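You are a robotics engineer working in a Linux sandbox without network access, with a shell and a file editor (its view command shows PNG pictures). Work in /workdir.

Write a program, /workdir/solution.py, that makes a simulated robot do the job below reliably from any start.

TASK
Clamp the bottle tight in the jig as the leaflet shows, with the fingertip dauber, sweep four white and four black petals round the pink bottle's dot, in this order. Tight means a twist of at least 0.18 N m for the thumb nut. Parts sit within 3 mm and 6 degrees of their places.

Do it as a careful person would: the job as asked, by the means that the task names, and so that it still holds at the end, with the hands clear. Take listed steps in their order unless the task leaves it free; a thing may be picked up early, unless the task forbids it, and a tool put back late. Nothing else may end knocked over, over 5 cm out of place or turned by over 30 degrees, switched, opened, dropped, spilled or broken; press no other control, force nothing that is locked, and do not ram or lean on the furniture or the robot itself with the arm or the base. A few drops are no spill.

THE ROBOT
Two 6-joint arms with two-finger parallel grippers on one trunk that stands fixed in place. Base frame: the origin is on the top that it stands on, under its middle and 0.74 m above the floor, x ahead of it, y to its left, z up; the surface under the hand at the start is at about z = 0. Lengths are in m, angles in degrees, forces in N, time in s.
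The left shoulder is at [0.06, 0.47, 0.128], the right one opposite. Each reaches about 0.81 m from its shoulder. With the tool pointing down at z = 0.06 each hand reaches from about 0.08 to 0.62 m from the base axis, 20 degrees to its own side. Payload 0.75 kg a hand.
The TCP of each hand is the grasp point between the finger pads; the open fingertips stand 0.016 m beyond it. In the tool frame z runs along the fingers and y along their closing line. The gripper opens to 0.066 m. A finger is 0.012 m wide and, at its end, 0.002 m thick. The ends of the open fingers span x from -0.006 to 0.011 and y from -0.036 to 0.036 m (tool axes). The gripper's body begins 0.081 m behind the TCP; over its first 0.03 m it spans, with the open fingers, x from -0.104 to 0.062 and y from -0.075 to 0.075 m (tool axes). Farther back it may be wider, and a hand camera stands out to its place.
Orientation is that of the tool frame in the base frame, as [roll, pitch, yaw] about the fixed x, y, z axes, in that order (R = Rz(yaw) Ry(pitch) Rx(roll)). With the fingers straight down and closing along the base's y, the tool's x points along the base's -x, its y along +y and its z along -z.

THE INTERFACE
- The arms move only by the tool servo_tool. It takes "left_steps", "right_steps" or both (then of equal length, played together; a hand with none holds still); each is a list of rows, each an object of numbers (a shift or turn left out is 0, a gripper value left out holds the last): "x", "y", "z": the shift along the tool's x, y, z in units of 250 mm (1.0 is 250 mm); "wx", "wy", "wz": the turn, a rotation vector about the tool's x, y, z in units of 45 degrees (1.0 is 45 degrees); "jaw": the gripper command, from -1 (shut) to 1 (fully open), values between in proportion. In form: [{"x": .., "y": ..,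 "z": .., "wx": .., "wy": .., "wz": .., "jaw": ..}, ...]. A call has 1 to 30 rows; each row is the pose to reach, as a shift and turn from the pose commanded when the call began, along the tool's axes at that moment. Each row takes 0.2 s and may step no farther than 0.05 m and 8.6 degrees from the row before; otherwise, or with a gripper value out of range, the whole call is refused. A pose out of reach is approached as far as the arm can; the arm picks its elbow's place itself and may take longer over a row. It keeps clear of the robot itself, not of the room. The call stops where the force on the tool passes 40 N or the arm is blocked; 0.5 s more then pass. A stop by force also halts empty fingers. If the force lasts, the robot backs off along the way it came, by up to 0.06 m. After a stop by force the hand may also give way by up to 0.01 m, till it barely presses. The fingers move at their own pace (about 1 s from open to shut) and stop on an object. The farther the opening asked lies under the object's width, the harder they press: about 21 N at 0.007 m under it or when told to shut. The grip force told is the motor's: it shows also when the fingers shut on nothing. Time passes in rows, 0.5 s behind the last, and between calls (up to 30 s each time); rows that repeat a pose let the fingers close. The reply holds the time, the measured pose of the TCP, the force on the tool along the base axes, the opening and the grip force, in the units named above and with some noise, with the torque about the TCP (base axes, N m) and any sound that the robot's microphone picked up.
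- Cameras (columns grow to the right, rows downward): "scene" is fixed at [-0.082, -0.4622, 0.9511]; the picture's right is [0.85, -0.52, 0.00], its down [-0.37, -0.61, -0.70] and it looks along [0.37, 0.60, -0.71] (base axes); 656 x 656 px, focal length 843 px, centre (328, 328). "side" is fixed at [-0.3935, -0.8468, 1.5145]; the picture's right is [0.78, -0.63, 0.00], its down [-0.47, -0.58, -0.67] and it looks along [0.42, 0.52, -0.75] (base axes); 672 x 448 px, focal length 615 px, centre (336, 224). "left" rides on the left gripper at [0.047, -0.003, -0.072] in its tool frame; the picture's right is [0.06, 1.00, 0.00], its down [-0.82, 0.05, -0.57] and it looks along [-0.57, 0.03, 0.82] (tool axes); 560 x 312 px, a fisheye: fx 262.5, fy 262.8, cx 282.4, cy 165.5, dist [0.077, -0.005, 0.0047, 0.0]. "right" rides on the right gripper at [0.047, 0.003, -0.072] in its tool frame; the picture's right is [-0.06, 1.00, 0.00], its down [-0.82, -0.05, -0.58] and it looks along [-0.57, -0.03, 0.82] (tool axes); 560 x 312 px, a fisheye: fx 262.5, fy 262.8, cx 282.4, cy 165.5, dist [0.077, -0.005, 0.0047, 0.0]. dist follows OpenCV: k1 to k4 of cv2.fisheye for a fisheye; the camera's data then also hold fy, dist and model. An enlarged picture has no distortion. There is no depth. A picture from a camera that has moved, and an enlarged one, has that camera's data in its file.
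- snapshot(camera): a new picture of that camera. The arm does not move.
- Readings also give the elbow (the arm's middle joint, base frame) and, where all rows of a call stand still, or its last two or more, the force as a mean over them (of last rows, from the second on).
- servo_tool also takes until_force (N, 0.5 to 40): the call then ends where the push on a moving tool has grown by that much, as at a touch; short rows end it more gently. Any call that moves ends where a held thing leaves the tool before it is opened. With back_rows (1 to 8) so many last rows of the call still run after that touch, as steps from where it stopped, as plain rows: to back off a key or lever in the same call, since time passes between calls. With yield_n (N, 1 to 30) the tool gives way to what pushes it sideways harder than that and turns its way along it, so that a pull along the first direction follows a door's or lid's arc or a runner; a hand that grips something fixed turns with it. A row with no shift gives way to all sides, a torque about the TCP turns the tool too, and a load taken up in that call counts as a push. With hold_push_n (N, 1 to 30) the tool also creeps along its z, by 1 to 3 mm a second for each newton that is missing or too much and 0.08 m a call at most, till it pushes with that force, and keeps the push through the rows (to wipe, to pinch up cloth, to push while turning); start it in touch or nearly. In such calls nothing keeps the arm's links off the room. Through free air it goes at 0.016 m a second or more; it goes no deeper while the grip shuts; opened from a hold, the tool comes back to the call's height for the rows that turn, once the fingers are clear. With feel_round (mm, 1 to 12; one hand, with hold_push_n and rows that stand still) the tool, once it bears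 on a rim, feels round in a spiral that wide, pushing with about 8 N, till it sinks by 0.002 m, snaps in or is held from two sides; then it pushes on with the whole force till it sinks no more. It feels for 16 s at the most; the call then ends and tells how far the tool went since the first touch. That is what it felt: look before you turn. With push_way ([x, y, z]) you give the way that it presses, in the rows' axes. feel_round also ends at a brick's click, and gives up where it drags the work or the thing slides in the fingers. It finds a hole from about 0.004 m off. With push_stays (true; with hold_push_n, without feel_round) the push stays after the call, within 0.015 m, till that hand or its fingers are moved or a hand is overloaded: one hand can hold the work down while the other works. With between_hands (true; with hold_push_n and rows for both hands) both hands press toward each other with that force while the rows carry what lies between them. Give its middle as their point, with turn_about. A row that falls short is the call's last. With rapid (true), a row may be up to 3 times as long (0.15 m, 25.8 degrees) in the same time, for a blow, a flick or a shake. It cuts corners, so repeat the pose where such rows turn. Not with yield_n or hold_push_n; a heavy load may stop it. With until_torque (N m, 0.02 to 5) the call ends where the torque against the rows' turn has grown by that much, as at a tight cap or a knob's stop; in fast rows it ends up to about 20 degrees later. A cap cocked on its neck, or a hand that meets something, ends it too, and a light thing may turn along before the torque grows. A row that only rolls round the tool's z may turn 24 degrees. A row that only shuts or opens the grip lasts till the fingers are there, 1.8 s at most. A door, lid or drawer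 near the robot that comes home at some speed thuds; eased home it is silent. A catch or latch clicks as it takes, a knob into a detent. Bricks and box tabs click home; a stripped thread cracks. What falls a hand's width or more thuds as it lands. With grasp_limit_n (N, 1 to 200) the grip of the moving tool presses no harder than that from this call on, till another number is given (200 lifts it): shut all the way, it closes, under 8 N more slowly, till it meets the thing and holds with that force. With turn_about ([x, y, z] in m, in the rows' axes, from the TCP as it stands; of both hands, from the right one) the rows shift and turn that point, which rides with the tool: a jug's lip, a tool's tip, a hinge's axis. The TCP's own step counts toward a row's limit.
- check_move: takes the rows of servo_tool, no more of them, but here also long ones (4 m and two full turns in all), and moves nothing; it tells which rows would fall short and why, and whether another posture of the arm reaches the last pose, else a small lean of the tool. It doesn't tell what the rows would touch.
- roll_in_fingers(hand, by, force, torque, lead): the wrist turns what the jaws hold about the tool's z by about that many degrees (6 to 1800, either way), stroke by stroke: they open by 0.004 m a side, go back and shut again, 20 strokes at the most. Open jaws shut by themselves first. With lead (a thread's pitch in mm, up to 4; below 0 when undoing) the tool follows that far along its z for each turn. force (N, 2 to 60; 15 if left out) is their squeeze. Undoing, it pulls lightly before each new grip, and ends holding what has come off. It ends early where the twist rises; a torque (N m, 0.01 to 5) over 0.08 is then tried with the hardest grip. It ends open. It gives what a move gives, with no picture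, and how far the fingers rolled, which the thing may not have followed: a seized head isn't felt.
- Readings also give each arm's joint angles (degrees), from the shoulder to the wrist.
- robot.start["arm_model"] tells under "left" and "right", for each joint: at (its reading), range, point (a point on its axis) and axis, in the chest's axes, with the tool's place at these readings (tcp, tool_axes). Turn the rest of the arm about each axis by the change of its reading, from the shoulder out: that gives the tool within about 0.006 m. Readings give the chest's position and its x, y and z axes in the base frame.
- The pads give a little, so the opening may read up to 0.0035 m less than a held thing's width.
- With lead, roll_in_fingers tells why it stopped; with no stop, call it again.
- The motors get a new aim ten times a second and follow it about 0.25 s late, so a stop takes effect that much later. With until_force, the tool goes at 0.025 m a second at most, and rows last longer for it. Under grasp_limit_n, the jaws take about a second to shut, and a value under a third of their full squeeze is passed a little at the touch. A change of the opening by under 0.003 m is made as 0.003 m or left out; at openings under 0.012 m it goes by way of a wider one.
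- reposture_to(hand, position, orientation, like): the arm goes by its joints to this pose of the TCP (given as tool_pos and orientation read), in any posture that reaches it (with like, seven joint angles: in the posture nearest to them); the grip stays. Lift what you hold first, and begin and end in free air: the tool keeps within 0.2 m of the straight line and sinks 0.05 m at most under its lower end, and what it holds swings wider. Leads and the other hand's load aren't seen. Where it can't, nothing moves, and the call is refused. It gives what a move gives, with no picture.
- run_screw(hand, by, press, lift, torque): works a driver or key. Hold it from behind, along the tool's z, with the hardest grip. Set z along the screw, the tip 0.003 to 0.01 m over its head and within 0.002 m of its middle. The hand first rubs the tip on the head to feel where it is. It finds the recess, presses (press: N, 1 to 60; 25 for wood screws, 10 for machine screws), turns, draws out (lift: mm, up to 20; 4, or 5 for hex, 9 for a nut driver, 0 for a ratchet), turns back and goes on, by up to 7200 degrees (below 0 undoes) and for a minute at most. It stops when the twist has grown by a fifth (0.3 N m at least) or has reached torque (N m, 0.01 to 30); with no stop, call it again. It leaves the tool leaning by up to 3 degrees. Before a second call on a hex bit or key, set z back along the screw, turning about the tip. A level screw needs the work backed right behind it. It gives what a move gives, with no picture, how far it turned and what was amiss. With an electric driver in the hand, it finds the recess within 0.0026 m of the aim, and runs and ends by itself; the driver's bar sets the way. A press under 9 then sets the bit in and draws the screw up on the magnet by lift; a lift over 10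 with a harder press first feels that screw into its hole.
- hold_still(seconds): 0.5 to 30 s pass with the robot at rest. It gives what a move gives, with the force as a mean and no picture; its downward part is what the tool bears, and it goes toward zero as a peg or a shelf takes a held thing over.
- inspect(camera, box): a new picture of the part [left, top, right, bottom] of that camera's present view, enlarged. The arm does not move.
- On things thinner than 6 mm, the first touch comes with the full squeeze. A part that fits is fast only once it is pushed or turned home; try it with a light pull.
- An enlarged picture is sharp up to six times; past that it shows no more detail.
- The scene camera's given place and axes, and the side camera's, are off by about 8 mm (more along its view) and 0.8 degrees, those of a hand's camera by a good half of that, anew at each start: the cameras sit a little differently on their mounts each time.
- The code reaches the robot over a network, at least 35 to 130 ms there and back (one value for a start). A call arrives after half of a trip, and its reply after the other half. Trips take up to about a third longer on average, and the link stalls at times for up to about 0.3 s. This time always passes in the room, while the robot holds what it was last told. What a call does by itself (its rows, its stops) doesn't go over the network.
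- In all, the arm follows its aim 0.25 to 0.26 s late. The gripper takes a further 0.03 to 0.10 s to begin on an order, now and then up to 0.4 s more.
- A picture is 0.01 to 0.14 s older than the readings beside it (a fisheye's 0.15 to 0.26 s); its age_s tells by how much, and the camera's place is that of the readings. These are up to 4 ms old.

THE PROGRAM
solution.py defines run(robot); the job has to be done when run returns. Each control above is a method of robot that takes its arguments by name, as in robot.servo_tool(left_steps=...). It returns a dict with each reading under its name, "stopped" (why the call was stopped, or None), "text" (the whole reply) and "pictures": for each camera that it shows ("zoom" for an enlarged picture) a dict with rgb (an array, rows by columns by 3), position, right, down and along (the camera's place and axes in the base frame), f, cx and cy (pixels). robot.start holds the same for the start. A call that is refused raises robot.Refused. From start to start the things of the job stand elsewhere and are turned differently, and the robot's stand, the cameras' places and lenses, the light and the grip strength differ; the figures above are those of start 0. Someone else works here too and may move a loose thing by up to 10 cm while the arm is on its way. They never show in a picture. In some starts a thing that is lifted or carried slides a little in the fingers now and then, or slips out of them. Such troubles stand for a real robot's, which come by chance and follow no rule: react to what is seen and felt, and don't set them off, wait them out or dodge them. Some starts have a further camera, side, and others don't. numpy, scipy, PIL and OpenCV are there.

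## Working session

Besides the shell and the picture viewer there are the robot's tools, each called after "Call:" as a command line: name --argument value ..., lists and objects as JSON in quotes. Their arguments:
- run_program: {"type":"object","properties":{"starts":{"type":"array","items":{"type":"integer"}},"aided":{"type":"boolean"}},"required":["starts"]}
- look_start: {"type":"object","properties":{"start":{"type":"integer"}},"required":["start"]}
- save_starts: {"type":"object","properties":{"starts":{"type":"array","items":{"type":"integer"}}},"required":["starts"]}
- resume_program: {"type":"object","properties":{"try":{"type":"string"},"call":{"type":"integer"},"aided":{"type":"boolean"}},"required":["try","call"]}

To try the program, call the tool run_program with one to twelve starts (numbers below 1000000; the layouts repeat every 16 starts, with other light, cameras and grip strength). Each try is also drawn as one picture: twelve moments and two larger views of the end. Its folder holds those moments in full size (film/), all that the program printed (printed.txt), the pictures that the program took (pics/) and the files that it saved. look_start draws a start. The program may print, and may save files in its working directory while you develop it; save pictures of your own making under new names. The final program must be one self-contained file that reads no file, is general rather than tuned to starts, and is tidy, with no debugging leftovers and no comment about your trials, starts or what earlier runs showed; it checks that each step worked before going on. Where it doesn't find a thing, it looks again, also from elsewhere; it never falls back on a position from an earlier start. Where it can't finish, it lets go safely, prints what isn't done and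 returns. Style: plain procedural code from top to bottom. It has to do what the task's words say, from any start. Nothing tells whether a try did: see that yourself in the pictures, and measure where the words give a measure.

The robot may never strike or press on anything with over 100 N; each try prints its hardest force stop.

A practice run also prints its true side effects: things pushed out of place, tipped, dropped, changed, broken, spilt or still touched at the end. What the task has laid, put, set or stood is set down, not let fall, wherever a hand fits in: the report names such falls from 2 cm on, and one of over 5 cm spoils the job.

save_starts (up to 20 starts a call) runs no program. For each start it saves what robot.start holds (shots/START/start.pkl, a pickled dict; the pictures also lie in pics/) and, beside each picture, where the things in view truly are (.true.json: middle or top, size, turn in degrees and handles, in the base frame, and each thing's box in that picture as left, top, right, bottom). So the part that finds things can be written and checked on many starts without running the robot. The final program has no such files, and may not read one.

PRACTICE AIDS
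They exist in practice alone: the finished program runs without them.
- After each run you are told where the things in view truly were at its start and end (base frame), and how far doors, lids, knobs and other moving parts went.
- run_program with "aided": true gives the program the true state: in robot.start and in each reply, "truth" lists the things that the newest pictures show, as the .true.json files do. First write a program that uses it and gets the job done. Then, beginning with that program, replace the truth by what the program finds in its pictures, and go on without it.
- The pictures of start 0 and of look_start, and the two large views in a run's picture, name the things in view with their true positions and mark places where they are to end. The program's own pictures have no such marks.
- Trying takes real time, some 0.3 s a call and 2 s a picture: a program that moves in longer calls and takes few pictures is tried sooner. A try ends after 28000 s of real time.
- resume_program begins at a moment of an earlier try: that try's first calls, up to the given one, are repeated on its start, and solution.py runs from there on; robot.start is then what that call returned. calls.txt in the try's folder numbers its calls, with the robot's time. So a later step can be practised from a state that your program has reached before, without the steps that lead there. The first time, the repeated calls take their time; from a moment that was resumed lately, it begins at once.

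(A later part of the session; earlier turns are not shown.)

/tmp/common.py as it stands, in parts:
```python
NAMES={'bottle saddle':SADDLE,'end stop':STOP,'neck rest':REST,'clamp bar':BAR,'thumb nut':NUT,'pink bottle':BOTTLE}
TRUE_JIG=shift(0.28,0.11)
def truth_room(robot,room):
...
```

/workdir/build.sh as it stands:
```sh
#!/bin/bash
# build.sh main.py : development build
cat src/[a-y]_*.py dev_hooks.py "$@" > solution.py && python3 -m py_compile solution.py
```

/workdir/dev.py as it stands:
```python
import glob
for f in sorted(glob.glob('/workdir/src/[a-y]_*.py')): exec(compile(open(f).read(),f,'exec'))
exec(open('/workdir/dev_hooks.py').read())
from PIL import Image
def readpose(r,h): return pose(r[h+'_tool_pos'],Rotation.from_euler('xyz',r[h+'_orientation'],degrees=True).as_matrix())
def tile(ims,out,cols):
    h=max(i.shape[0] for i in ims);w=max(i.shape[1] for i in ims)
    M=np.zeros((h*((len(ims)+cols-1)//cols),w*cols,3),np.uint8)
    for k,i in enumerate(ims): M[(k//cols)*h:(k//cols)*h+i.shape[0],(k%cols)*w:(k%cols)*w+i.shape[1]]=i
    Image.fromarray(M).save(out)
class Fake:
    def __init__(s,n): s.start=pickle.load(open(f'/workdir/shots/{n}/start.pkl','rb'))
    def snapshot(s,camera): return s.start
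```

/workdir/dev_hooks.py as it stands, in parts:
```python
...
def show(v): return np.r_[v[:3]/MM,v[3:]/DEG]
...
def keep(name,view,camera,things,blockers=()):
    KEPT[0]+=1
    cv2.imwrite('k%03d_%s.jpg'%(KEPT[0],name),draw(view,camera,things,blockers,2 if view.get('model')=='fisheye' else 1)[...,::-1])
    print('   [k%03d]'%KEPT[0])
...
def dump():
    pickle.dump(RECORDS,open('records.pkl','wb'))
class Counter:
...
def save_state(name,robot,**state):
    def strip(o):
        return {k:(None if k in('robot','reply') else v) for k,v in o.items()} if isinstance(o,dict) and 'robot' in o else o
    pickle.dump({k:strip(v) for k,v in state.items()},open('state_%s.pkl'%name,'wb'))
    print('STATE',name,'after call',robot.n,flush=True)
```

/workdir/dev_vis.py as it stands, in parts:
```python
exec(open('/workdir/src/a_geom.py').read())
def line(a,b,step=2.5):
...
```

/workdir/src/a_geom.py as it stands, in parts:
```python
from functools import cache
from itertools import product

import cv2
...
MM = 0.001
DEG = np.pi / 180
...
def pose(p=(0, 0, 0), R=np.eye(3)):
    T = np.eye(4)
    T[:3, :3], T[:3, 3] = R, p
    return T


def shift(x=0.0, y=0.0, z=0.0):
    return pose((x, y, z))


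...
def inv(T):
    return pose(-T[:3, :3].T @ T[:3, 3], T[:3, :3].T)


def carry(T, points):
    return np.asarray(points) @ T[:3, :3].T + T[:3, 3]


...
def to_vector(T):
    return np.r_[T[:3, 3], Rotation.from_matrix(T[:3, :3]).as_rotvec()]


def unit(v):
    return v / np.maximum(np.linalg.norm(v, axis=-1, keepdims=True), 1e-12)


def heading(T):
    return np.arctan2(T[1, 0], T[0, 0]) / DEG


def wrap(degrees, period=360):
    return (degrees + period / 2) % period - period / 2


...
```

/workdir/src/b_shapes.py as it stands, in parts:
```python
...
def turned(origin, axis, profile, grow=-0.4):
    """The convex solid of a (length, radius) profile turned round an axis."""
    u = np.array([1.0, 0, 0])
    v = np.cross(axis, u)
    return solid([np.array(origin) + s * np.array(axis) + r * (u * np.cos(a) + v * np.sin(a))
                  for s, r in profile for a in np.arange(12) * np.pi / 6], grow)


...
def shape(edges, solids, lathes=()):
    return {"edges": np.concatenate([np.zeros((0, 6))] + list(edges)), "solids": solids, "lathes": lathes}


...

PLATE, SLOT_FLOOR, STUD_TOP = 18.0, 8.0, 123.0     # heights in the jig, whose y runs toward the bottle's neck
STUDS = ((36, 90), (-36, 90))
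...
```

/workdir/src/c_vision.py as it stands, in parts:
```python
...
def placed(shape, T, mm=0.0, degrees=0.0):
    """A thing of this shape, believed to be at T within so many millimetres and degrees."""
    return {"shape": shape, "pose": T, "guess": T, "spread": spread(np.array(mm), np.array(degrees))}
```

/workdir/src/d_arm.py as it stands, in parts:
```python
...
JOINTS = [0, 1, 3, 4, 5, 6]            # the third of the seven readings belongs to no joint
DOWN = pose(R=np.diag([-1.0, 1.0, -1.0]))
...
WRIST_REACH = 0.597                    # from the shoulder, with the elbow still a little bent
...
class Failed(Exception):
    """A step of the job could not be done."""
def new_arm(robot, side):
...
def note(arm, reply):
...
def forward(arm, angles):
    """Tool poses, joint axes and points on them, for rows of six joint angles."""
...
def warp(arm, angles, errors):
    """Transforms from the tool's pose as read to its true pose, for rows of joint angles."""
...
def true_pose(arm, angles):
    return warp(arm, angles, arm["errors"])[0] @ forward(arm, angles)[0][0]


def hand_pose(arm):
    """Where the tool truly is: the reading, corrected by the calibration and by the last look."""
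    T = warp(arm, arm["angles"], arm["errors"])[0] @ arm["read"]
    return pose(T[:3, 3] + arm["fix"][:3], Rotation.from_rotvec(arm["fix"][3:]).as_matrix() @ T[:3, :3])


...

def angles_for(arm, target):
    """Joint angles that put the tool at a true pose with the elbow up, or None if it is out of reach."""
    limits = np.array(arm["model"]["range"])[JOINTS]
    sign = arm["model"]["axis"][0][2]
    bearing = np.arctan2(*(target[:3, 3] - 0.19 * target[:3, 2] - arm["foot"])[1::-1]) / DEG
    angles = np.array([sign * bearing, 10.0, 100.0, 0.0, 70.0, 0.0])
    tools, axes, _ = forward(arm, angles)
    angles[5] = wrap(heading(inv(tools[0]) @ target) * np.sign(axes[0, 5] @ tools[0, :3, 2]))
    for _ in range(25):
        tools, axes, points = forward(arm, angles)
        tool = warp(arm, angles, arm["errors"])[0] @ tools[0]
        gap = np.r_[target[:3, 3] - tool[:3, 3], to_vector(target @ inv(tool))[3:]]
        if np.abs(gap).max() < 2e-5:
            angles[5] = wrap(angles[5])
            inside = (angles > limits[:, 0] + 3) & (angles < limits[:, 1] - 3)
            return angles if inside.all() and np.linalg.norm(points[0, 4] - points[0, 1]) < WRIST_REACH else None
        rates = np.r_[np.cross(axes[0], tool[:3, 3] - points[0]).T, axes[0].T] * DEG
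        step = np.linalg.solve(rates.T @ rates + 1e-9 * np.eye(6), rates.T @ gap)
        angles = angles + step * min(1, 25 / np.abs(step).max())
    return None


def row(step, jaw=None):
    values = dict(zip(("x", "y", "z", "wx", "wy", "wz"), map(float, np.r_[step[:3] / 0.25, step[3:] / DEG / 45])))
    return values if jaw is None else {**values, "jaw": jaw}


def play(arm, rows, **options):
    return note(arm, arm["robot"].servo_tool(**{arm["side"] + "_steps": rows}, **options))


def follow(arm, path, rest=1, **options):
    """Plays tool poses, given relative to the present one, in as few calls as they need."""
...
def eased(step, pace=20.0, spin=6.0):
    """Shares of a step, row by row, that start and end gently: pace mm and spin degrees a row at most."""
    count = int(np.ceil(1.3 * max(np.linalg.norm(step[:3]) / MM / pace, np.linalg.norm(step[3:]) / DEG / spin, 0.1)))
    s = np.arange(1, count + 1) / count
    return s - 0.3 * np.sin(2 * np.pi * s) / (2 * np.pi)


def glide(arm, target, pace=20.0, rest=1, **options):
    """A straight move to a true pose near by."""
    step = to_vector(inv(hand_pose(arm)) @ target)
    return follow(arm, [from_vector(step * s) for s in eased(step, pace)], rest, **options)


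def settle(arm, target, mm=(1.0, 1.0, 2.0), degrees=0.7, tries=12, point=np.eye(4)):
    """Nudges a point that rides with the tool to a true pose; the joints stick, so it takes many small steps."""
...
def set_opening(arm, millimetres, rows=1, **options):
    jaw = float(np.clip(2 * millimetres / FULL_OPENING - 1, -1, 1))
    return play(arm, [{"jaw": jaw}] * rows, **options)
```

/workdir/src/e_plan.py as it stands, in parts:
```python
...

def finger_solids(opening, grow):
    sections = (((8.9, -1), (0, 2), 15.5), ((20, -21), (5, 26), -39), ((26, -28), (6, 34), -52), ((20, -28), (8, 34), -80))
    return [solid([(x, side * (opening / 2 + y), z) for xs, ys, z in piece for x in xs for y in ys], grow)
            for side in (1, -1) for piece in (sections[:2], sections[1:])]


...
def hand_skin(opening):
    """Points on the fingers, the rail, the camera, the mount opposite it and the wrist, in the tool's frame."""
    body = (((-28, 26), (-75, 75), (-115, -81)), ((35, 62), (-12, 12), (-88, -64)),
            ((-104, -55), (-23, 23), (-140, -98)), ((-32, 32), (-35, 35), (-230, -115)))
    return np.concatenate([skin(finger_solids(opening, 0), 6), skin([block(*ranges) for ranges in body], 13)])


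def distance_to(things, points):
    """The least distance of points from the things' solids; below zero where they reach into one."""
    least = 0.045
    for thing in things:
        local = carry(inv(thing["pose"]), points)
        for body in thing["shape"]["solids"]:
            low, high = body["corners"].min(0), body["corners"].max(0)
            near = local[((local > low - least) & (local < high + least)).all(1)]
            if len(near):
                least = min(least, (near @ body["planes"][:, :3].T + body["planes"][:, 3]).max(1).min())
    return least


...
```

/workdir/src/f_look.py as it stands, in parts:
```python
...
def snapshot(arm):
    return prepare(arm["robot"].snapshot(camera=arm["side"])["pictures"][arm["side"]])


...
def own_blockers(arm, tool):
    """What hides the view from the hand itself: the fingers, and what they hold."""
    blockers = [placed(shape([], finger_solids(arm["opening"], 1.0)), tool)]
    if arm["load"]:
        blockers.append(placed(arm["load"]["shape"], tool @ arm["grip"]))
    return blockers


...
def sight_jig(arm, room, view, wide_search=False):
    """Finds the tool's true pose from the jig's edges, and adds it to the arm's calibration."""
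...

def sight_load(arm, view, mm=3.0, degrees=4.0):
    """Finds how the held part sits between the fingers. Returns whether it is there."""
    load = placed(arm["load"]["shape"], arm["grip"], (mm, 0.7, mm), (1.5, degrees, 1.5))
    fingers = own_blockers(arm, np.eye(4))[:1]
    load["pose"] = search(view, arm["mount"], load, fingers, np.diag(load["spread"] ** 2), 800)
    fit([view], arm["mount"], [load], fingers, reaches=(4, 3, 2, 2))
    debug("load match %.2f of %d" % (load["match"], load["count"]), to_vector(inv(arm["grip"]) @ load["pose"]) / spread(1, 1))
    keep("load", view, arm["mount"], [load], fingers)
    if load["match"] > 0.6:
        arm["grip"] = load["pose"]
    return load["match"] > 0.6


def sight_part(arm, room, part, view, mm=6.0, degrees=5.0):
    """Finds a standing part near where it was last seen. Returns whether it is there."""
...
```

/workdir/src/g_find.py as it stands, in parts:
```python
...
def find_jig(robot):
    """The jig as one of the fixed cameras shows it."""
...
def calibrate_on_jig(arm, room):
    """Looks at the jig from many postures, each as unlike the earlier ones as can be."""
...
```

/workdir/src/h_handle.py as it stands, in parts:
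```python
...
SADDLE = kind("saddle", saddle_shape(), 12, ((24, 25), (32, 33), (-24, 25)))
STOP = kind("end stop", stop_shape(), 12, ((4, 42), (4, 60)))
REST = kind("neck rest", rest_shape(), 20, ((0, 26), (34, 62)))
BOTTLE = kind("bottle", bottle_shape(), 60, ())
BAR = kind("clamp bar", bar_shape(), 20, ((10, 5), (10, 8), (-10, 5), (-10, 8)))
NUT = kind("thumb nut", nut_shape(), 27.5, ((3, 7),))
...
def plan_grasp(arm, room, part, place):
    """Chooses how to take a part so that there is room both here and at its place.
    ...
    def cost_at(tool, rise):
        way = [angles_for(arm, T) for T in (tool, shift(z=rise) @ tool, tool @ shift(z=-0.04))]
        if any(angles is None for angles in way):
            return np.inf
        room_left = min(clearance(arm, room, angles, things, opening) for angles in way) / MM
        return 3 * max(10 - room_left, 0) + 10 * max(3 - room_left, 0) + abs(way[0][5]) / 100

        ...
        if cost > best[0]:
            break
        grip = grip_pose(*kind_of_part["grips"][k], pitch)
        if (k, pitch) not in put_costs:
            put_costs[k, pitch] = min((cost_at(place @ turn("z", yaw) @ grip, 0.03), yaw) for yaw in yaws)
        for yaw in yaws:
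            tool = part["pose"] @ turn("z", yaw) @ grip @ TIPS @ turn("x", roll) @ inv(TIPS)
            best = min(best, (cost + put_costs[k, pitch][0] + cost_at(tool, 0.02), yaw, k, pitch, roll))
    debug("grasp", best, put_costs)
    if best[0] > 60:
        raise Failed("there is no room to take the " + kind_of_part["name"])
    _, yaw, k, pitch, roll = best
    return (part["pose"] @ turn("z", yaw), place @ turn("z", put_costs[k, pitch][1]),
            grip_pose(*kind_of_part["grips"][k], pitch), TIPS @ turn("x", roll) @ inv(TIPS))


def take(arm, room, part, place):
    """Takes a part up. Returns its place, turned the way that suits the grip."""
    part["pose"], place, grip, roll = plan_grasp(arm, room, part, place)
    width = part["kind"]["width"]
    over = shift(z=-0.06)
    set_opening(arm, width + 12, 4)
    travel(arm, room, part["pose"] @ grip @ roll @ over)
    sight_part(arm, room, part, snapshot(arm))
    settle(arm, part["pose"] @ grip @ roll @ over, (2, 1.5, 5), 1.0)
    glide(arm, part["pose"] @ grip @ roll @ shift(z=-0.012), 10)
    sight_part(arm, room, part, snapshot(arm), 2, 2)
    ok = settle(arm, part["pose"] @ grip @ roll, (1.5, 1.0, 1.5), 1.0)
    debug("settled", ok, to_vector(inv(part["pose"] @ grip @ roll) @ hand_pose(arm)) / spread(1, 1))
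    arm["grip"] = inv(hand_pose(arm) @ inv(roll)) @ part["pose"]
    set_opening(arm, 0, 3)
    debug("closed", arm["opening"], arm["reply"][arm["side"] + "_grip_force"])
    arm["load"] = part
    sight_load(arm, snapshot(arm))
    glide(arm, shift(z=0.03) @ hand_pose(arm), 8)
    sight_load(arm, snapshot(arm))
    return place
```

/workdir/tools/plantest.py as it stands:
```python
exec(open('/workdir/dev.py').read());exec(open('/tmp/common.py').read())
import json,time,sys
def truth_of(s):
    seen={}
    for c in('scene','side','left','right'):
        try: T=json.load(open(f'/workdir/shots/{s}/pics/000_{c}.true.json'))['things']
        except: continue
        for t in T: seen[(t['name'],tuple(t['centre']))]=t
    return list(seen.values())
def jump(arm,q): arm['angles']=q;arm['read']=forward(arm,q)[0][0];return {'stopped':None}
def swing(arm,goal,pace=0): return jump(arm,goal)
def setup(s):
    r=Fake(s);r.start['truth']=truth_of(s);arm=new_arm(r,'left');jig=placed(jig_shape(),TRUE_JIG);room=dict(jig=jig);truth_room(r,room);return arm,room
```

View /tmp/m.png

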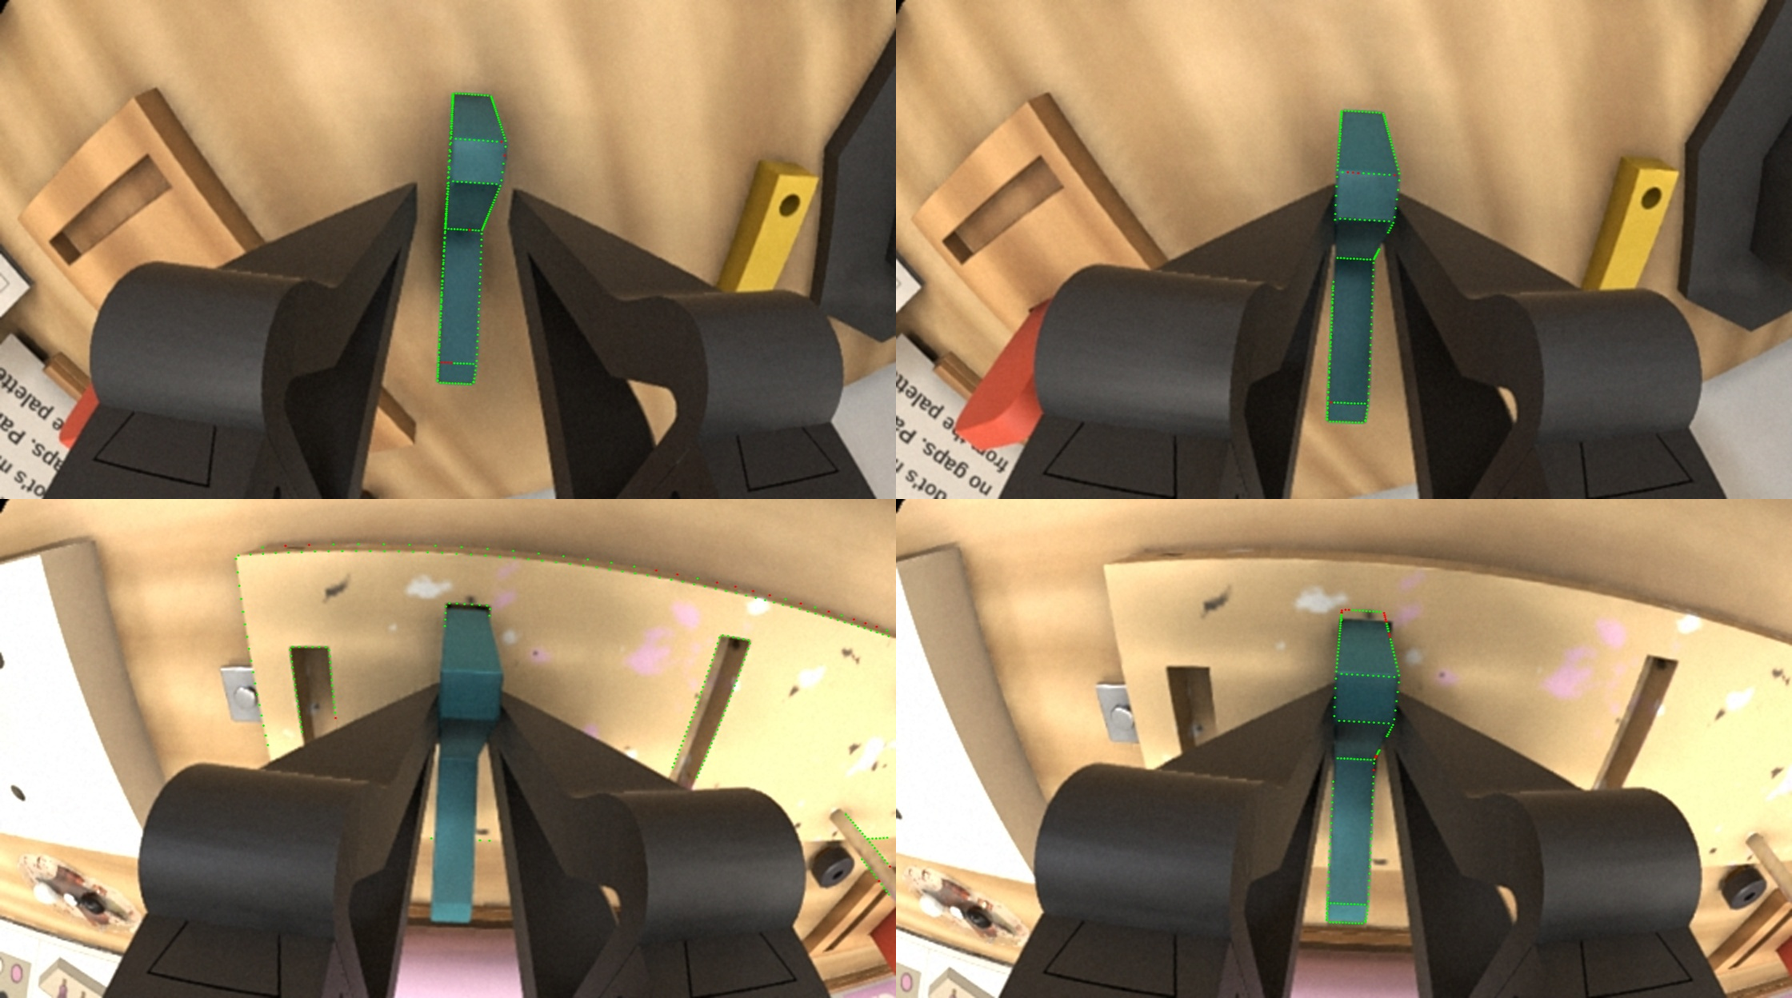

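View /workdir/runs/010_start0/film.png

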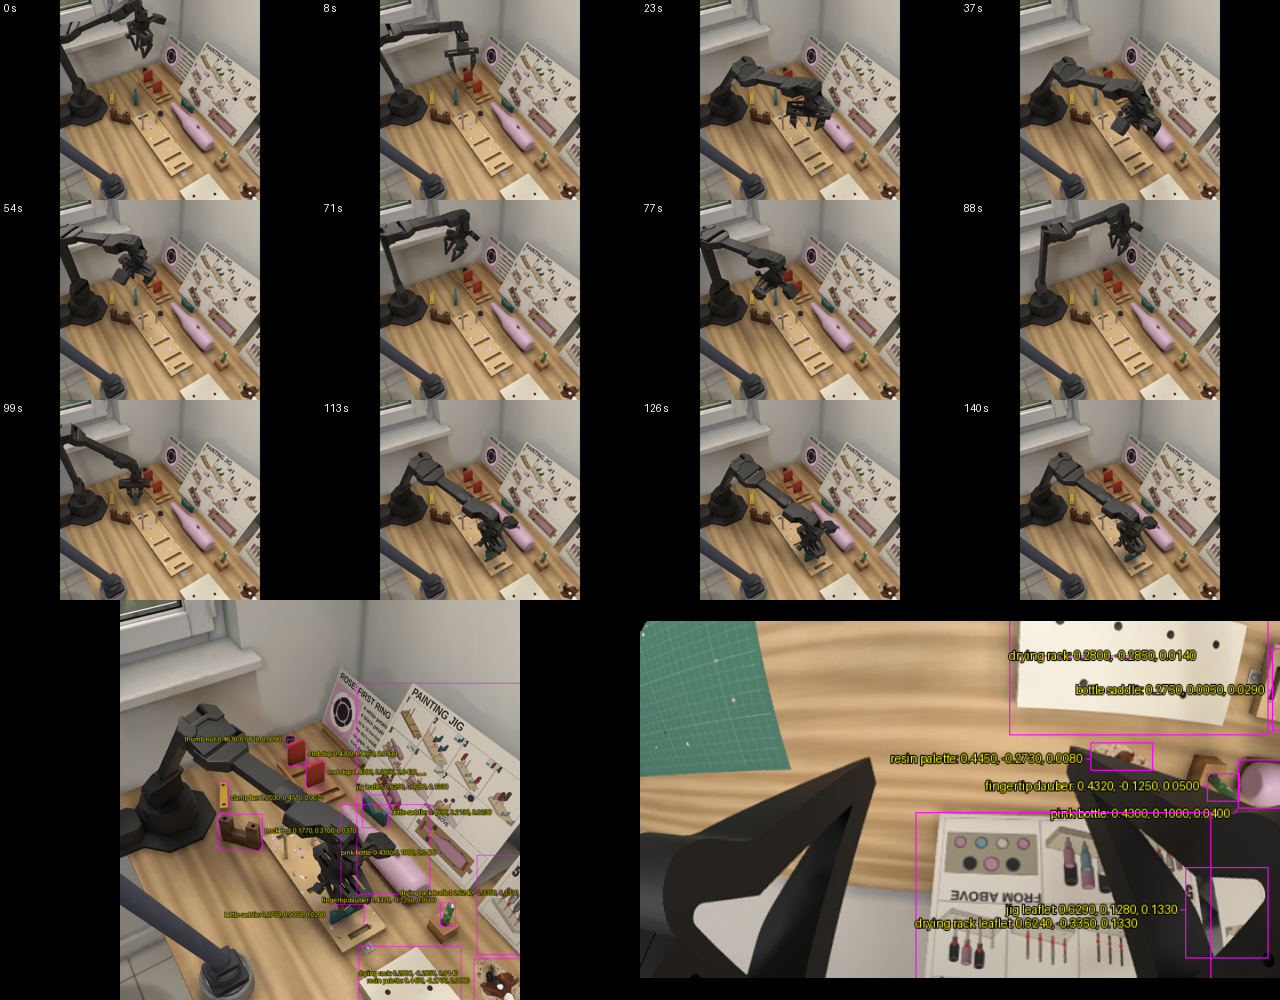

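```bash
cd /workdir && sed -i 's/PLATE, SLOT_FLOOR, STUD_TOP = 18.0, 8.0, 123.0/PLATE, SLOT_FLOOR, STUD_TOP = 18.0, 6.0, 123.0/' src/b_shapes.py && sed -i 's/TRUE_JIG=shift(0.28,0.11)/TRUE_JIG=shift(0.275,0.11)/' /tmp/common.py && cp /tmp/common.py tools/common.py && sed -i 's#/tmp/common.py#/workdir/tools/common.py#' tools/plantest.py
python3 - <<'E'
import re
p='/workdir/src/a_geom.py';s=open(p).read()
s=s.replace("from functools import cache\n","from functools import cache\nfrom heapq import heappop, heappush\n")
open(p,'w').write(s)
p='/workdir/src/d_arm.py';s=open(p).read()
a=s.index("def angles_for");b=s.index("def row(")
s=s[:a]+'''def joint_rates(arm, angles):
    """How the tool shifts and turns, in the base's axes, for each degree of each joint."""
    tools, axes, points = forward(arm, angles)
    return np.r_[np.cross(axes[0], tools[0, :3, 3] - points[0]).T, axes[0].T] * DEG


def in_range(arm, angles):
    """Which rows of joint angles are well within the joints' ranges and the arm's reach."""
    low, high = np.array(arm["model"]["range"])[JOINTS].T
    points = forward(arm, angles)[2]
    inside = ((angles > low + 3) & (angles < high - 3)).all(-1)
    return inside & (np.linalg.norm(points[:, 4] - points[:, 1], axis=1) < WRIST_REACH)


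def angles_for(arm, target):
    """Joint angles that put the tool at a true pose with the elbow up, or None if it is out of reach."""
    bearing = np.arctan2(*(target[:3, 3] - 0.19 * target[:3, 2] - arm["foot"])[1::-1]) / DEG
    angles = np.array([arm["model"]["axis"][0][2] * bearing, 10.0, 100.0, 0.0, 70.0, 0.0])
    tools, axes, _ = forward(arm, angles)
    angles[5] = wrap(heading(inv(tools[0]) @ target) * np.sign(axes[0, 5] @ tools[0, :3, 2]))
    for _ in range(20):
        tool = true_pose(arm, angles)
        gap = np.r_[target[:3, 3] - tool[:3, 3], to_vector(target @ inv(tool))[3:]]
        if np.abs(gap).max() < 1e-4:
            angles[5] = wrap(angles[5])
            return angles if in_range(arm, angles)[0] else None
        rates = joint_rates(arm, angles)
        step = np.linalg.solve(rates.T @ rates + 1e-9 * np.eye(6), rates.T @ gap)
        angles = angles + step * min(1, 25 / np.abs(step).max())
    return None


'''+s[b:]
open(p,'w').write(s)
p='/workdir/src/e_plan.py';s=open(p).read()
a=s.index("def distance_to")
s=s[:a]+'''def distance_to(things, clouds):
    """For each cloud of points, its least distance from the things' solids; below zero where it reaches into one."""
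    least = np.full(len(clouds), ROOMY + 0.025)
    points, owners = clouds.reshape(-1, 3), np.repeat(np.arange(len(clouds)), clouds.shape[1])
    low, high = points.min(0), points.max(0)
    for thing in things:
        for body in thing["shape"]["solids"]:
            corners = carry(thing["pose"], body["corners"])
            start, end = corners.min(0) - least.max(), corners.max(0) + least.max()
            if (start < high).all() and (end > low).all():
                near = ((points > start) & (points < end)).all(1)
                gaps = carry(inv(thing["pose"]), points[near]) @ body["planes"][:, :3].T + body["planes"][:, 3]
                np.minimum.at(least, owners[near], gaps.max(1))
    return least


def obstacles(arm, room, *spared):
    """All that the arm must keep off: the fixtures, its own foot, and the parts but for the held and spared ones."""
    foot = shape([], [turned((0, 0, 0), (0, 0, 1), ((0, radius), (height, radius)))
                      for radius, height in ((106, 22), (74, 82), (55, 150))])
    parts = [part for part in room["parts"] if not any(part is other for other in (arm["load"], *spared))]
    return room["fixtures"] + parts + [placed(foot, pose(arm["foot"] + arm["errors"][10:] * MM))]


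def clearance(arm, room, angles, things, opening, cargo=None):
    """For rows of joint angles, how far the hand, points that it carries and the arm's links are from everything."""
    tools, axes, points = forward(arm, angles)
    tools = warp(arm, angles, arm["errors"]) @ tools
    hand = hand_skin(round(opening)) if cargo is None else np.concatenate([hand_skin(round(opening)), cargo])
    hand = hand @ tools[:, :3, :3].transpose(0, 2, 1) + tools[:, None, :3, 3]
    shoulder, elbow, wrist = (points[:, k] + arm["errors"][10:] * MM for k in (1, 2, 4))
    knee = shoulder + Rotation.from_rotvec(-11.3 * DEG * axes[:, 1]).apply(elbow - shoulder)
    links = np.concatenate([np.linspace(shoulder, knee, 16, axis=1), np.linspace(elbow, wrist, 12, axis=1)], 1)
    upper_arm = np.linalg.norm(hand[:, ::5, None] - links[:, None, :12:2], axis=-1).min((1, 2)) - 0.032
    return np.min([distance_to(things + room["walls"], hand), distance_to(room["walls"], links) - 0.022,
                   hand[..., 2].min(1) + 0.007, upper_arm], 0)


def cargo_of(arm):
    return carry(arm["grip"], arm["load"]["kind"]["skin"]) if arm["load"] else None


def swing(arm, goal, pace=28.0):
    """A move in which all joints turn evenly to the goal's angles."""
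    fine = forward(arm, np.linspace(arm["angles"], goal, 21))[0]
    length, twist = (20 * max(np.linalg.norm(to_vector(inv(a) @ b)[part]) for a, b in zip(fine, fine[1:]))
                     for part in (slice(3), slice(3, 6)))
    shares = eased(np.r_[length, 0, 0, twist, 0, 0], pace if length > 0.08 else pace / 3, 8.0)
    arm["fix"] = np.zeros(6)
    reply = follow(arm, inv(fine[0]) @ forward(arm, arm["angles"] + np.outer(shares, goal - arm["angles"]))[0])
    if reply["stopped"]:
        debug("swing stopped:", reply["stopped"])
    return reply


def stations(a, b):
    """Joint angles at short intervals on an even move."""
    return np.linspace(a, b, int(np.abs(b - a)[:5].max() / 1.5 + abs(b - a)[5] / 8) + 3)


def way_out(arm, start, hub, measure):
    """Joint angles on the roomiest short way from start to the hub, found step by step on a lattice."""
    moves = np.array([move for move in product((-1, 0, 1), (-1, 0, 1), (0, 1)) if any(move)])
    least = min(measure(start)[0] - 0.0015, 0.003)
    hub = np.r_[hub[:5], start[5]]
    queue, visited = [(0.0, 0.0, (0, 0, 0), [tuple(start)])], set()
    while queue and len(visited) < 500:
        _, cost, cell, way = heappop(queue)
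        if cell not in visited:
            visited.add(cell)
            here = np.array(way[-1])
            if measure(here)[0] > ROOMY and measure(stations(here, hub)).min() > ROOMY:
                debug("way out after", len(visited))
                return np.array(way + [hub])
            steps = np.linalg.solve(joint_rates(arm, here), np.c_[moves * 0.012, 0 * moves].T).T
            gaps = np.minimum(measure(here + steps / 2), measure(here + steps))
            costs = cost + np.linalg.norm(moves, axis=1) * (1 + 4 * (1 - gaps / ROOMY).clip(0) ** 2)
            remaining = np.linalg.norm(forward(arm, here + steps)[0][:, :3, 3] - forward(arm, hub)[0][0, :3, 3], axis=1)
            for k in np.flatnonzero((gaps > least) & in_range(arm, here + steps)):
                heappush(queue, (costs[k] + 2 * remaining[k] / 0.012, costs[k], tuple(cell + moves[k]),
                                 way + [tuple(here + steps[k])]))
    raise Failed("the %s arm finds no clear way" % arm["side"])


def find_way(arm, room, goal):
    """Joint angles to pass on a clear way to the goal: by a hub in free air, with all short cuts that are as safe."""
    things, cargo = obstacles(arm, room), cargo_of(arm)

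    def measure(angles):
        return clearance(arm, room, angles, things, arm["opening"], cargo)

    if measure(stations(arm["angles"], goal)).min() > ROOMY:
        return [goal]
    inward = unit(room["jig"]["pose"][:3, 3] - arm["foot"])
    hub = angles_for(arm, pose(arm["foot"] + 0.33 * inward + [0, 0, 0.25]) @ DOWN)
    way = np.concatenate([way_out(arm, arm["angles"], hub, measure), way_out(arm, goal, hub, measure)[::-1]])
    gaps, passed = measure(way).clip(None, ROOMY), [0]
    while passed[-1] < len(way) - 1:
        for k in range(len(way) - 1, passed[-1], -1):
            cut = stations(way[passed[-1]], way[k])
            nearest = np.linalg.norm(cut[:, None, :3] - way[passed[-1]:k + 1, :3], axis=-1).argmin(1)
            if k == passed[-1] + 1 or (measure(cut) > gaps[passed[-1] + nearest] - 0.002).all():
                passed.append(k)
                break
    debug("way with", len(passed) - 2, "vias; gaps", gaps[passed] / MM)
    return way[passed[1:]]


def travel(arm, room, target, pace=28.0):
    """Goes to a true pose on a clear way. Returns whether it got there without being stopped."""
    goal = angles_for(arm, target)
    if goal is None:
        raise Failed("a pose is out of the %s arm's reach" % arm["side"])
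    return not any(swing(arm, angles, pace)["stopped"] for angles in find_way(arm, room, goal))
'''
s=s.replace("def finger_solids","ROOMY = 0.02      # the distance from everything that long moves keep\n\n\ndef finger_solids")
open(p,'w').write(s)
p='/workdir/src/h_handle.py';s=open(p).read()
s=s.replace("room_left = min(clearance(arm, room, angles, things, opening) for angles in way) / MM","room_left = clearance(arm, room, np.array(way), things, opening).min() / MM")
open(p,'w').write(s)
E
cat > tools/p2.py <<'E'
exec(open('/workdir/tools/plantest.py').read())
LOG=[]
def debug(*a): LOG.append(a)
for s in map(int,sys.argv[1:]):
    arm,room=setup(s);J=TRUE_JIG
    steps=[(SADDLE,shift(0,-.105,.006)),(SADDLE,shift(0,-.015,.006)),(STOP,shift(0,-.154,.006)),(STOP,shift(0,.154,.006)),(REST,shift(0,.09,.018)),(BOTTLE,shift(0,0,.072)),(BAR,shift(0,.09,.092)),(NUT,shift(.036,.09,.106)),(NUT,shift(-.036,.09,.106))]
    for k,P in steps:
        part=[p for p in room['parts'] if p['kind'] is k and 'done' not in p][0];t=time.time();LOG.clear();place=J@P;p0=part['pose'][:2,3]
        try:
          if k is not BOTTLE:
            part['pose'],place,grip,roll=plan_grasp(arm,room,part,J@P);arm['opening']=k['width']+12
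            travel(arm,room,part['pose']@grip@roll@shift(z=-0.06))
            c=clearance(arm,room,angles_for(arm,part['pose']@grip@roll),obstacles(arm,room,part),arm['opening'])[0]
            jump(arm,angles_for(arm,shift(z=0.02)@part['pose']@grip@roll));arm['load']=part;arm['grip']=inv(grip);arm['opening']=k['width']
            travel(arm,room,shift(z=0.03 if k is not REST else 0.12)@place@grip if k not in(BAR,NUT) else shift(z=0.045)@place@grip)
            arm['load']=None;part['pose']=place;jump(arm,angles_for(arm,shift(z=0.03)@place@grip))
            if k is not STOP or s==0: print(s,k['name'],p0,np.array(LOG[0][1]),'clear %.1f'%(c/MM),[l[1] for l in LOG[1:]],'%.1fs'%(time.time()-t),flush=True)
        except Failed as e: print(s,k['name'],p0,'FAILED',e,LOG[0][1]);arm['load']=None
        part['pose']=place;part['done']=1
E
export OMP_NUM_THREADS=1 OPENBLAS_NUM_THREADS=1; (python3 tools/p2.py 0 3 4 > /tmp/o1 &  python3 tools/p2.py 6 12 11 > /tmp/o2; wait); cat /tmp/o1 /tmp/o2; python3 -c "
import json;print([t for t in json.load(open('/workdir/shots/0/pics/000_scene.true.json'))['things'] if 'pink' in t['name'] or 'dauber' in t['name']])"
```

```text
0 saddle [0.5  0.21] [  6.73   0.     0.     0.   -14.  ] clear 17.1 [6, 2, 2] 2.6s
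0 saddle [0.3 0.4] [1.45 0.   0.   0.   0.  ] clear 23.0 [2, 1, 1, 1, 2, 1] 0.6s
0 end stop [0.43 0.48] [  0.7 180.    0.    0.    0. ] clear 23.0 [2, 2, 1, 7, 5, 4] 2.1s
0 end stop [0.43 0.39] [  0.57 180.     0.     0.     0.  ] clear 23.0 [4, 1, 2, 4, 10, 1] 1.5s
0 neck rest [0.18 0.31] [  5.94 180.     1.    20.     0.  ] clear 14.4 [7, 1, 2, 17, 2, 4] 2.9s
0 clamp bar [0.2  0.47] [  8.39 180.     1.     0.     0.  ] clear 12.4 [4, 2, 1, 2, 2, 1] 4.1s
0 thumb nut [0.36 0.25] [  1.88 330.     0.     0.     0.  ] clear 10.3 [1, 8, 3, 12, 1, 6] 2.3s
0 thumb nut [0.46 0.58] [ 8.45 30.    0.   20.   -7.  ] clear 9.8 [1, 1, 1, 2, 1, 1] 6.7s
3 saddle [0.35 0.31] [  1.15 180.     0.     0.     0.  ] clear 18.1 [12, 2, 4] 1.2s
3 saddle [0.4  0.56] [  8.87   0.     0.   -20.    -7.  ] clear 14.7 [2, 4, 2, 9, 2, 5] 4.4s
3 neck rest [0.31 0.44] [  2.81 180.     1.     0.     0.  ] clear 23.0 [7, 1, 2, 6, 2, 2] 1.5s
3 clamp bar [0.29 0.52] [ 6.71  0.    1.   10.    0.  ] clear 14.1 [4, 2, 2, 2, 2, 1] 3.1s
3 thumb nut [0.16 0.27] [ 2.54 90.    0.   10.    0.  ] clear 13.1 [1, 5, 2, 10, 1, 3] 3.0s
3 thumb nut [0.17 0.35] [  2.58 270.     0.    10.     0.  ] clear 13.1 [2, 3, 3, 2, 1, 1] 2.3s
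4 saddle [0.3  0.55] FAILED the left arm finds no clear way (np.float64(5.1727236324801575), 180, 0, 0, 7)
4 saddle [0.34 0.4 ] [  0.79 180.     0.     0.     0.  ] clear 22.2 [3, 2, 2] 0.7s
4 neck rest [0.2  0.28] [  3.9 180.    1.    0.    0. ] clear 20.5 [7, 3, 1, 12, 2, 4] 1.8s
4 clamp bar [0.21 0.52] [  7.74 180.     1.    10.     0.  ] clear 14.2 [4, 2, 1, 2, 2, 1] 3.9s
4 thumb nut [0.34 0.44] [  0.56 150.     0.     0.     0.  ] clear 14.0 [1, 1, 1, 1, 1, 1] 0.9s
4 thumb nut [0.15 0.36] [ 4.61 90.    0.   20.    0.  ] clear 12.3 [1, 2, 2, 1, 1, 1] 4.2s
6 saddle [0.43 0.57] [ 14.12 180.     1.     0.   -20.  ] clear 8.7 [1, 4, 1, 8, 2, 4] 6.6s
6 saddle [0.3 0.4] [  1.55 180.     0.     0.     0.  ] clear 23.0 [2, 1, 1, 6, 2, 1] 1.2s
6 neck rest [0.22 0.45] [  2.77 180.     1.     0.     0.  ] clear 20.2 [7, 14, 2, 14, 2, 2] 2.0s
6 clamp bar [0.33 0.56] [18.39  0.    1.   20.   14.  ] clear 9.2 [4, 1, 2, 3, 2, 2] 7.9s
6 thumb nut [0.29 0.5 ] [  0.49 300.     0.     0.     0.  ] clear 14.0 [1, 1, 1] 0.7s
6 thumb nut [0.11 0.27] [  2.5 330.    0.   10.    0. ] clear 13.1 [1, 1, 1, 1, 1, 1] 1.7s
12 saddle [0.42 0.56] [ 18.21 180.     1.    10.   -20.  ] clear 8.0 [2, 4, 2, 12, 2, 7] 7.5s
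12 saddle [0.26 0.38] [1.51 0.   0.   0.   0.  ] clear 23.0 [2, 1, 1, 12, 2, 2] 1.6s
12 neck rest [0.35 0.3 ] [  2.15 180.     1.     0.     0.  ] clear 14.3 [7, 1, 1, 12, 2, 3] 1.5s
12 clamp bar [0.32 0.54] [  9.44 180.     1.    10.    -7.  ] clear 12.0 [4, 1, 2, 2, 2, 2] 4.9s
12 thumb nut [0.26 0.48] [  0.56 300.     0.     0.     0.  ] clear 14.0 [1, 1, 1] 0.8s
12 thumb nut [0.35 0.1 ] [  3.85 330.     0.   -10.     0.  ] clear 11.1 [1, 1, 1, 8, 1, 3] 3.5s
11 saddle [0.51 0.55] [6.39 0.   1.   0.   7.  ] clear 14.4 [1, 12, 2, 20, 2, 1] 3.7s
11 saddle [0.28 0.45] [1.3 0.  0.  0.  0. ] clear 23.0 [2, 1, 1, 7, 2, 2] 1.2s
11 neck rest [0.33 0.31] [2.44 0.   1.   0.   0.  ] clear 23.0 [7, 1, 2, 13, 2, 3] 1.5s
11 clamp bar [0.08 0.23] [ 6.74  0.    1.   10.    0.  ] clear 14.1 [4, 1, 2, 1, 2, 1] 2.5s
11 thumb nut [0.42 0.28] [  0.92 300.     0.     0.     0.  ] clear 13.9 [1, 8, 1, 12, 1, 2] 1.7s
11 thumb nut [0.21 0.53] [  0.99 270.     0.     0.     0.  ] clear 10.0 [1, 6, 1, 2, 1, 0] 1.3s
[{'name': 'pink bottle', 'centre': [0.43, 0.1, 0.04], 'size': [0.071, 0.071, 0.29], 'yaw': 0.0, 'tilt': 90, 'foot_top_z': [0.003, 0.077], 'box': [362, 335, 508, 495]}, {'name': 'fingertip dauber', 'centre': [0.432, -0.125, 0.05], 'size': [0.016, 0.016, 0.092], 'yaw': -90.0, 'tilt': 2, 'foot_top_z': [0.004, 0.096], 'box': [525, 496, 550, 535]}]
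```

```bash
cd /workdir && cat > /tmp/d.py <<'E'
exec(open('/workdir/tools/plantest.py').read())
arm,room=setup(4);J=TRUE_JIG
part=[p for p in room['parts'] if p['kind'] is SADDLE][0]
print(arm['angles'],clearance(arm,room,arm['angles'],obstacles(arm,room),24))
part['pose'],place,grip,roll=plan_grasp(arm,room,part,J@shift(0,-.105,.006));arm['opening']=24
g=angles_for(arm,part['pose']@grip@roll@shift(z=-0.06));print(g,clearance(arm,room,g,obstacles(arm,room),24))
travel(arm,room,part['pose']@grip@roll@shift(z=-0.06))
jump(arm,angles_for(arm,shift(z=0.02)@part['pose']@grip@roll));arm['load']=part;arm['grip']=inv(grip);arm['opening']=12
print(arm['angles'],clearance(arm,room,arm['angles'],obstacles(arm,room),12,cargo_of(arm)))
g=angles_for(arm,shift(z=0.03)@place@grip);print(g,clearance(arm,room,g,obstacles(arm,room),12,cargo_of(arm)))
travel(arm,room,shift(z=0.03)@place@grip)
E
python3 /tmp/d.py 2>&1 | cut -c1-300 | tail -20
```

```text
[ 13.9 -21.3  90.1  -0.1 111.9  13.8] [0.02]
grasp (np.float64(5.1727236324801575), 180, 0, 0, 7) {(0, 0): (np.float64(0.6719249776400296), 180), (1, 0): (np.float64(0.6803613025366656), 180), (0, -10): (np.float64(0.751370299982916), 180), (0, 10): (np.float64(0.6116778471961953), 180), (2, 0): (np.float64(0.6235715482433855), 180), (1, -10):
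[ -9.25 -12.59 129.48  -7.71  61.56 169.28] [0.02]
way out after 1
Traceback (most recent call last):
  File "/tmp/d.py", line 7, in <module>
    travel(arm,room,part['pose']@grip@roll@shift(z=-0.06))
    ~~~~~~^^^^^^^^^^^^^^^^^^^^^^^^^^^^^^^^^^^^^^^^^^^^^^^^
  File "/workdir/src/e_plan.py", line 134, in travel
    return not any(swing(arm, angles, pace)["stopped"] for angles in find_way(arm, room, goal))
                                                                     ~~~~~~~~^^^^^^^^^^^^^^^^^
  File "/workdir/src/e_plan.py", line 116, in find_way
    way = np.concatenate([way_out(arm, arm["angles"], hub, measure), way_out(arm, goal, hub, measure)[::-1]])
                                                                     ~~~~~~~^^^^^^^^^^^^^^^^^^^^^^^^^
  File "/workdir/src/e_plan.py", line 102, in way_out
    raise Failed("the %s arm finds no clear way" % arm["side"])
Failed: the left arm finds no clear way
```

```bash
cd /workdir && cat > /tmp/d.py <<'E'
exec(open('/workdir/tools/plantest.py').read())
arm,room=setup(4);J=TRUE_JIG
g=np.array([ -9.25,-12.59,129.48,-7.71,61.56,169.28])
print(arm['model']['range'],in_range(arm,g))
inward = unit(room["jig"]["pose"][:3, 3] - arm["foot"])
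hub = angles_for(arm, pose(arm["foot"] + 0.33 * inward + [0, 0, 0.25]) @ DOWN);print(hub);hub[5]=g[5]
print(clearance(arm,room,stations(g,hub),obstacles(arm,room),24)/MM)
E
python3 /tmp/d.py 2>&1 | cut -c1-400 | tail -20
```

```text
[[-175.0, 175.0], [-104.0, 70.0], [0.0, 0.0], [2.0, 178.0], [-175.0, 175.0], [-105.0, 126.0], [-175.0, 175.0]] [ True]
[59.15 -5.49 92.18  0.04 93.34 59.1 ]
[18.79 23.   21.33 18.44 15.54 12.64 14.84 21.11 23.   23.   23.   23.   23.   23.   23.   23.   23.   23.   23.   23.   23.   23.   23.   23.   23.   23.   23.   23.   23.   23.   23.   23.   23.
 23.   23.   23.   23.   23.   23.   23.   23.   23.   23.   23.   23.   23.   23.   23.  ]
```

```bash
cd /workdir && python3 - <<'E'
p='/workdir/src/e_plan.py';s=open(p).read()
s=s.replace("np.c_[moves * 0.012, 0 * moves].T).T\n","np.c_[moves * 0.012, 0 * moves].T).T * [1, 1, 1, 1, 1, 0]\n")
open(p,'w').write(s)
p='/workdir/src/h_handle.py';s=open(p).read()
s=s.replace("+ abs(way[0][5]) / 100","+ abs(way[0][5]) / 100 + max(abs(way[0][5]) - 155, 0) / 2")
s=s.replace('debug("grasp", best, put_costs)','debug("grasp", np.array(best))')
s+='''

# ---------------------------------------------------------------- putting a part into the jig

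def off_place(arm, place):
    """How far the held part is from a place, in that place's axes."""
    return to_vector(inv(place) @ hand_pose(arm) @ arm["grip"])


def look_at_both(arm, room):
    """Measures the held part and the jig in one picture."""
    view = snapshot(arm)
    if not sight_load(arm, room, view):
        return False
    sight_jig(arm, room, view)
    keep("both", view, hand_pose(arm) @ arm["mount"], [room["jig"]], own_blockers(arm, hand_pose(arm)) + [p for p in room["parts"] if p is not arm["load"]])
    return True


def push_down(arm, force, rows=3, **options):
    down = hand_pose(arm)[2, :3] * -1
    reply = play(arm, [{}] * rows, hold_push_n=force, push_way=down.tolist(), **options)
    debug("   push:", reply["stopped"], reply["t"], arm["force"])
    return reply


def line_up(arm, room, place, mouth):
    """Brings the held part to just above the mouth of its place, so many millimetres up."""
    travel(arm, room, shift(z=(mouth + 22) * MM) @ place @ inv(arm["grip"]))
    for height, mm, degrees in ((7, (1.0, 1.0, 2.0), 0.7), (2.5, (0.6, 0.6, 1.2), 0.5)):
        look_at_both(arm, room)
        ok = settle(arm, shift(z=(mouth + height) * MM) @ place, mm, degrees, point=arm["grip"])
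        debug("lined up", ok, show(off_place(arm, place)))


def let_go(arm, room, rise):
    """Opens the fingers and draws them back along their length."""
    part, arm["load"] = arm["load"], None
    part["pose"] = hand_pose(arm) @ arm["grip"]
    set_opening(arm, part["kind"]["width"] + 12, 3)
    glide(arm, hand_pose(arm) @ shift(z=-rise), 10)


def put_in(arm, room, place, mouth):
    part = arm["load"]
    line_up(arm, room, place, mouth)
    push_down(arm, 6, feel_round=3)
    debug("felt", show(off_place(arm, place)))
    for _ in range(8):
        if off_place(arm, place)[2] < 1.5 * MM:
            break
        push_down(arm, 8, 15)
        debug("pushed", show(off_place(arm, place)))
    look_at_both(arm, room)
    debug("seen", show(off_place(arm, place)))
    let_go(arm, room, 0.045)
    part["pose"] = place
    sight_part(arm, room, part, snapshot(arm), 2, 2)
'''
s=s.replace("sight_load(arm, snapshot(arm))","sight_load(arm, room, snapshot(arm))")
open(p,'w').write(s)
p='/workdir/src/f_look.py';s=open(p).read()
s=s.replace("def sight_load(arm, view,","def sight_load(arm, room, view,")
s=s.replace("""    fingers = own_blockers(arm, np.eye(4))[:1]
""","""    others = [thing for thing in room["parts"] + room["fixtures"] if thing is not arm["load"]]
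    fingers = own_blockers(arm, np.eye(4))[:1] + [placed(thing["shape"], inv(hand_pose(arm)) @ thing["pose"]) for thing in others]
""")
open(p,'w').write(s)
E
cat >> dev_hooks.py <<'E'
def load_state(path,robot):
    st=pickle.load(open(path,'rb'));kinds={k['name']:k for k in(SADDLE,STOP,REST,BOTTLE,BAR,NUT)}
    for v in st.values():
        if isinstance(v,dict) and 'robot' in v: v['robot']=robot;note(v,robot.hold_still(seconds=0.5))
    for p in st['room']['parts']:
        p['kind']=kinds.get(p['kind']['name'],p['kind']);p['shape']=p['kind']['shape']
    return st
E
cat > /tmp/x5.py <<'E'
def run(robot):
    robot=Counter(robot)
    left=new_arm(robot,'left')
    jig=find_jig(robot)
    room=dict(jig=jig,fixtures=[jig],parts=[],walls=[])
    try:
        calibrate_on_jig(left,room)
        truth_room(robot,room)
        J=jig['pose']
        for k,y,z,mouth in((SADDLE,-105,6,12),(SADDLE,-15,6,12),(STOP,-154,6,12),(STOP,154,6,12),(REST,90,18,105)):
            save_state(k['name'].split()[-1]+str(y),robot,left=left,room=room)
            part=[p for p in room['parts'] if p['kind'] is k and 'done' not in p][0]
            print('=====',k['name'],y)
            place=take(left,room,part,J@shift(0,y*MM,z*MM))
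            put_in(left,room,place,mouth);part['done']=1
        save_state('bottle',robot,left=left,room=room)
    except Failed as e: print('FAILED',e)
    finally: dump()
E
./build.sh tools/common.py /tmp/x5.py
```

```text
(no output)
```

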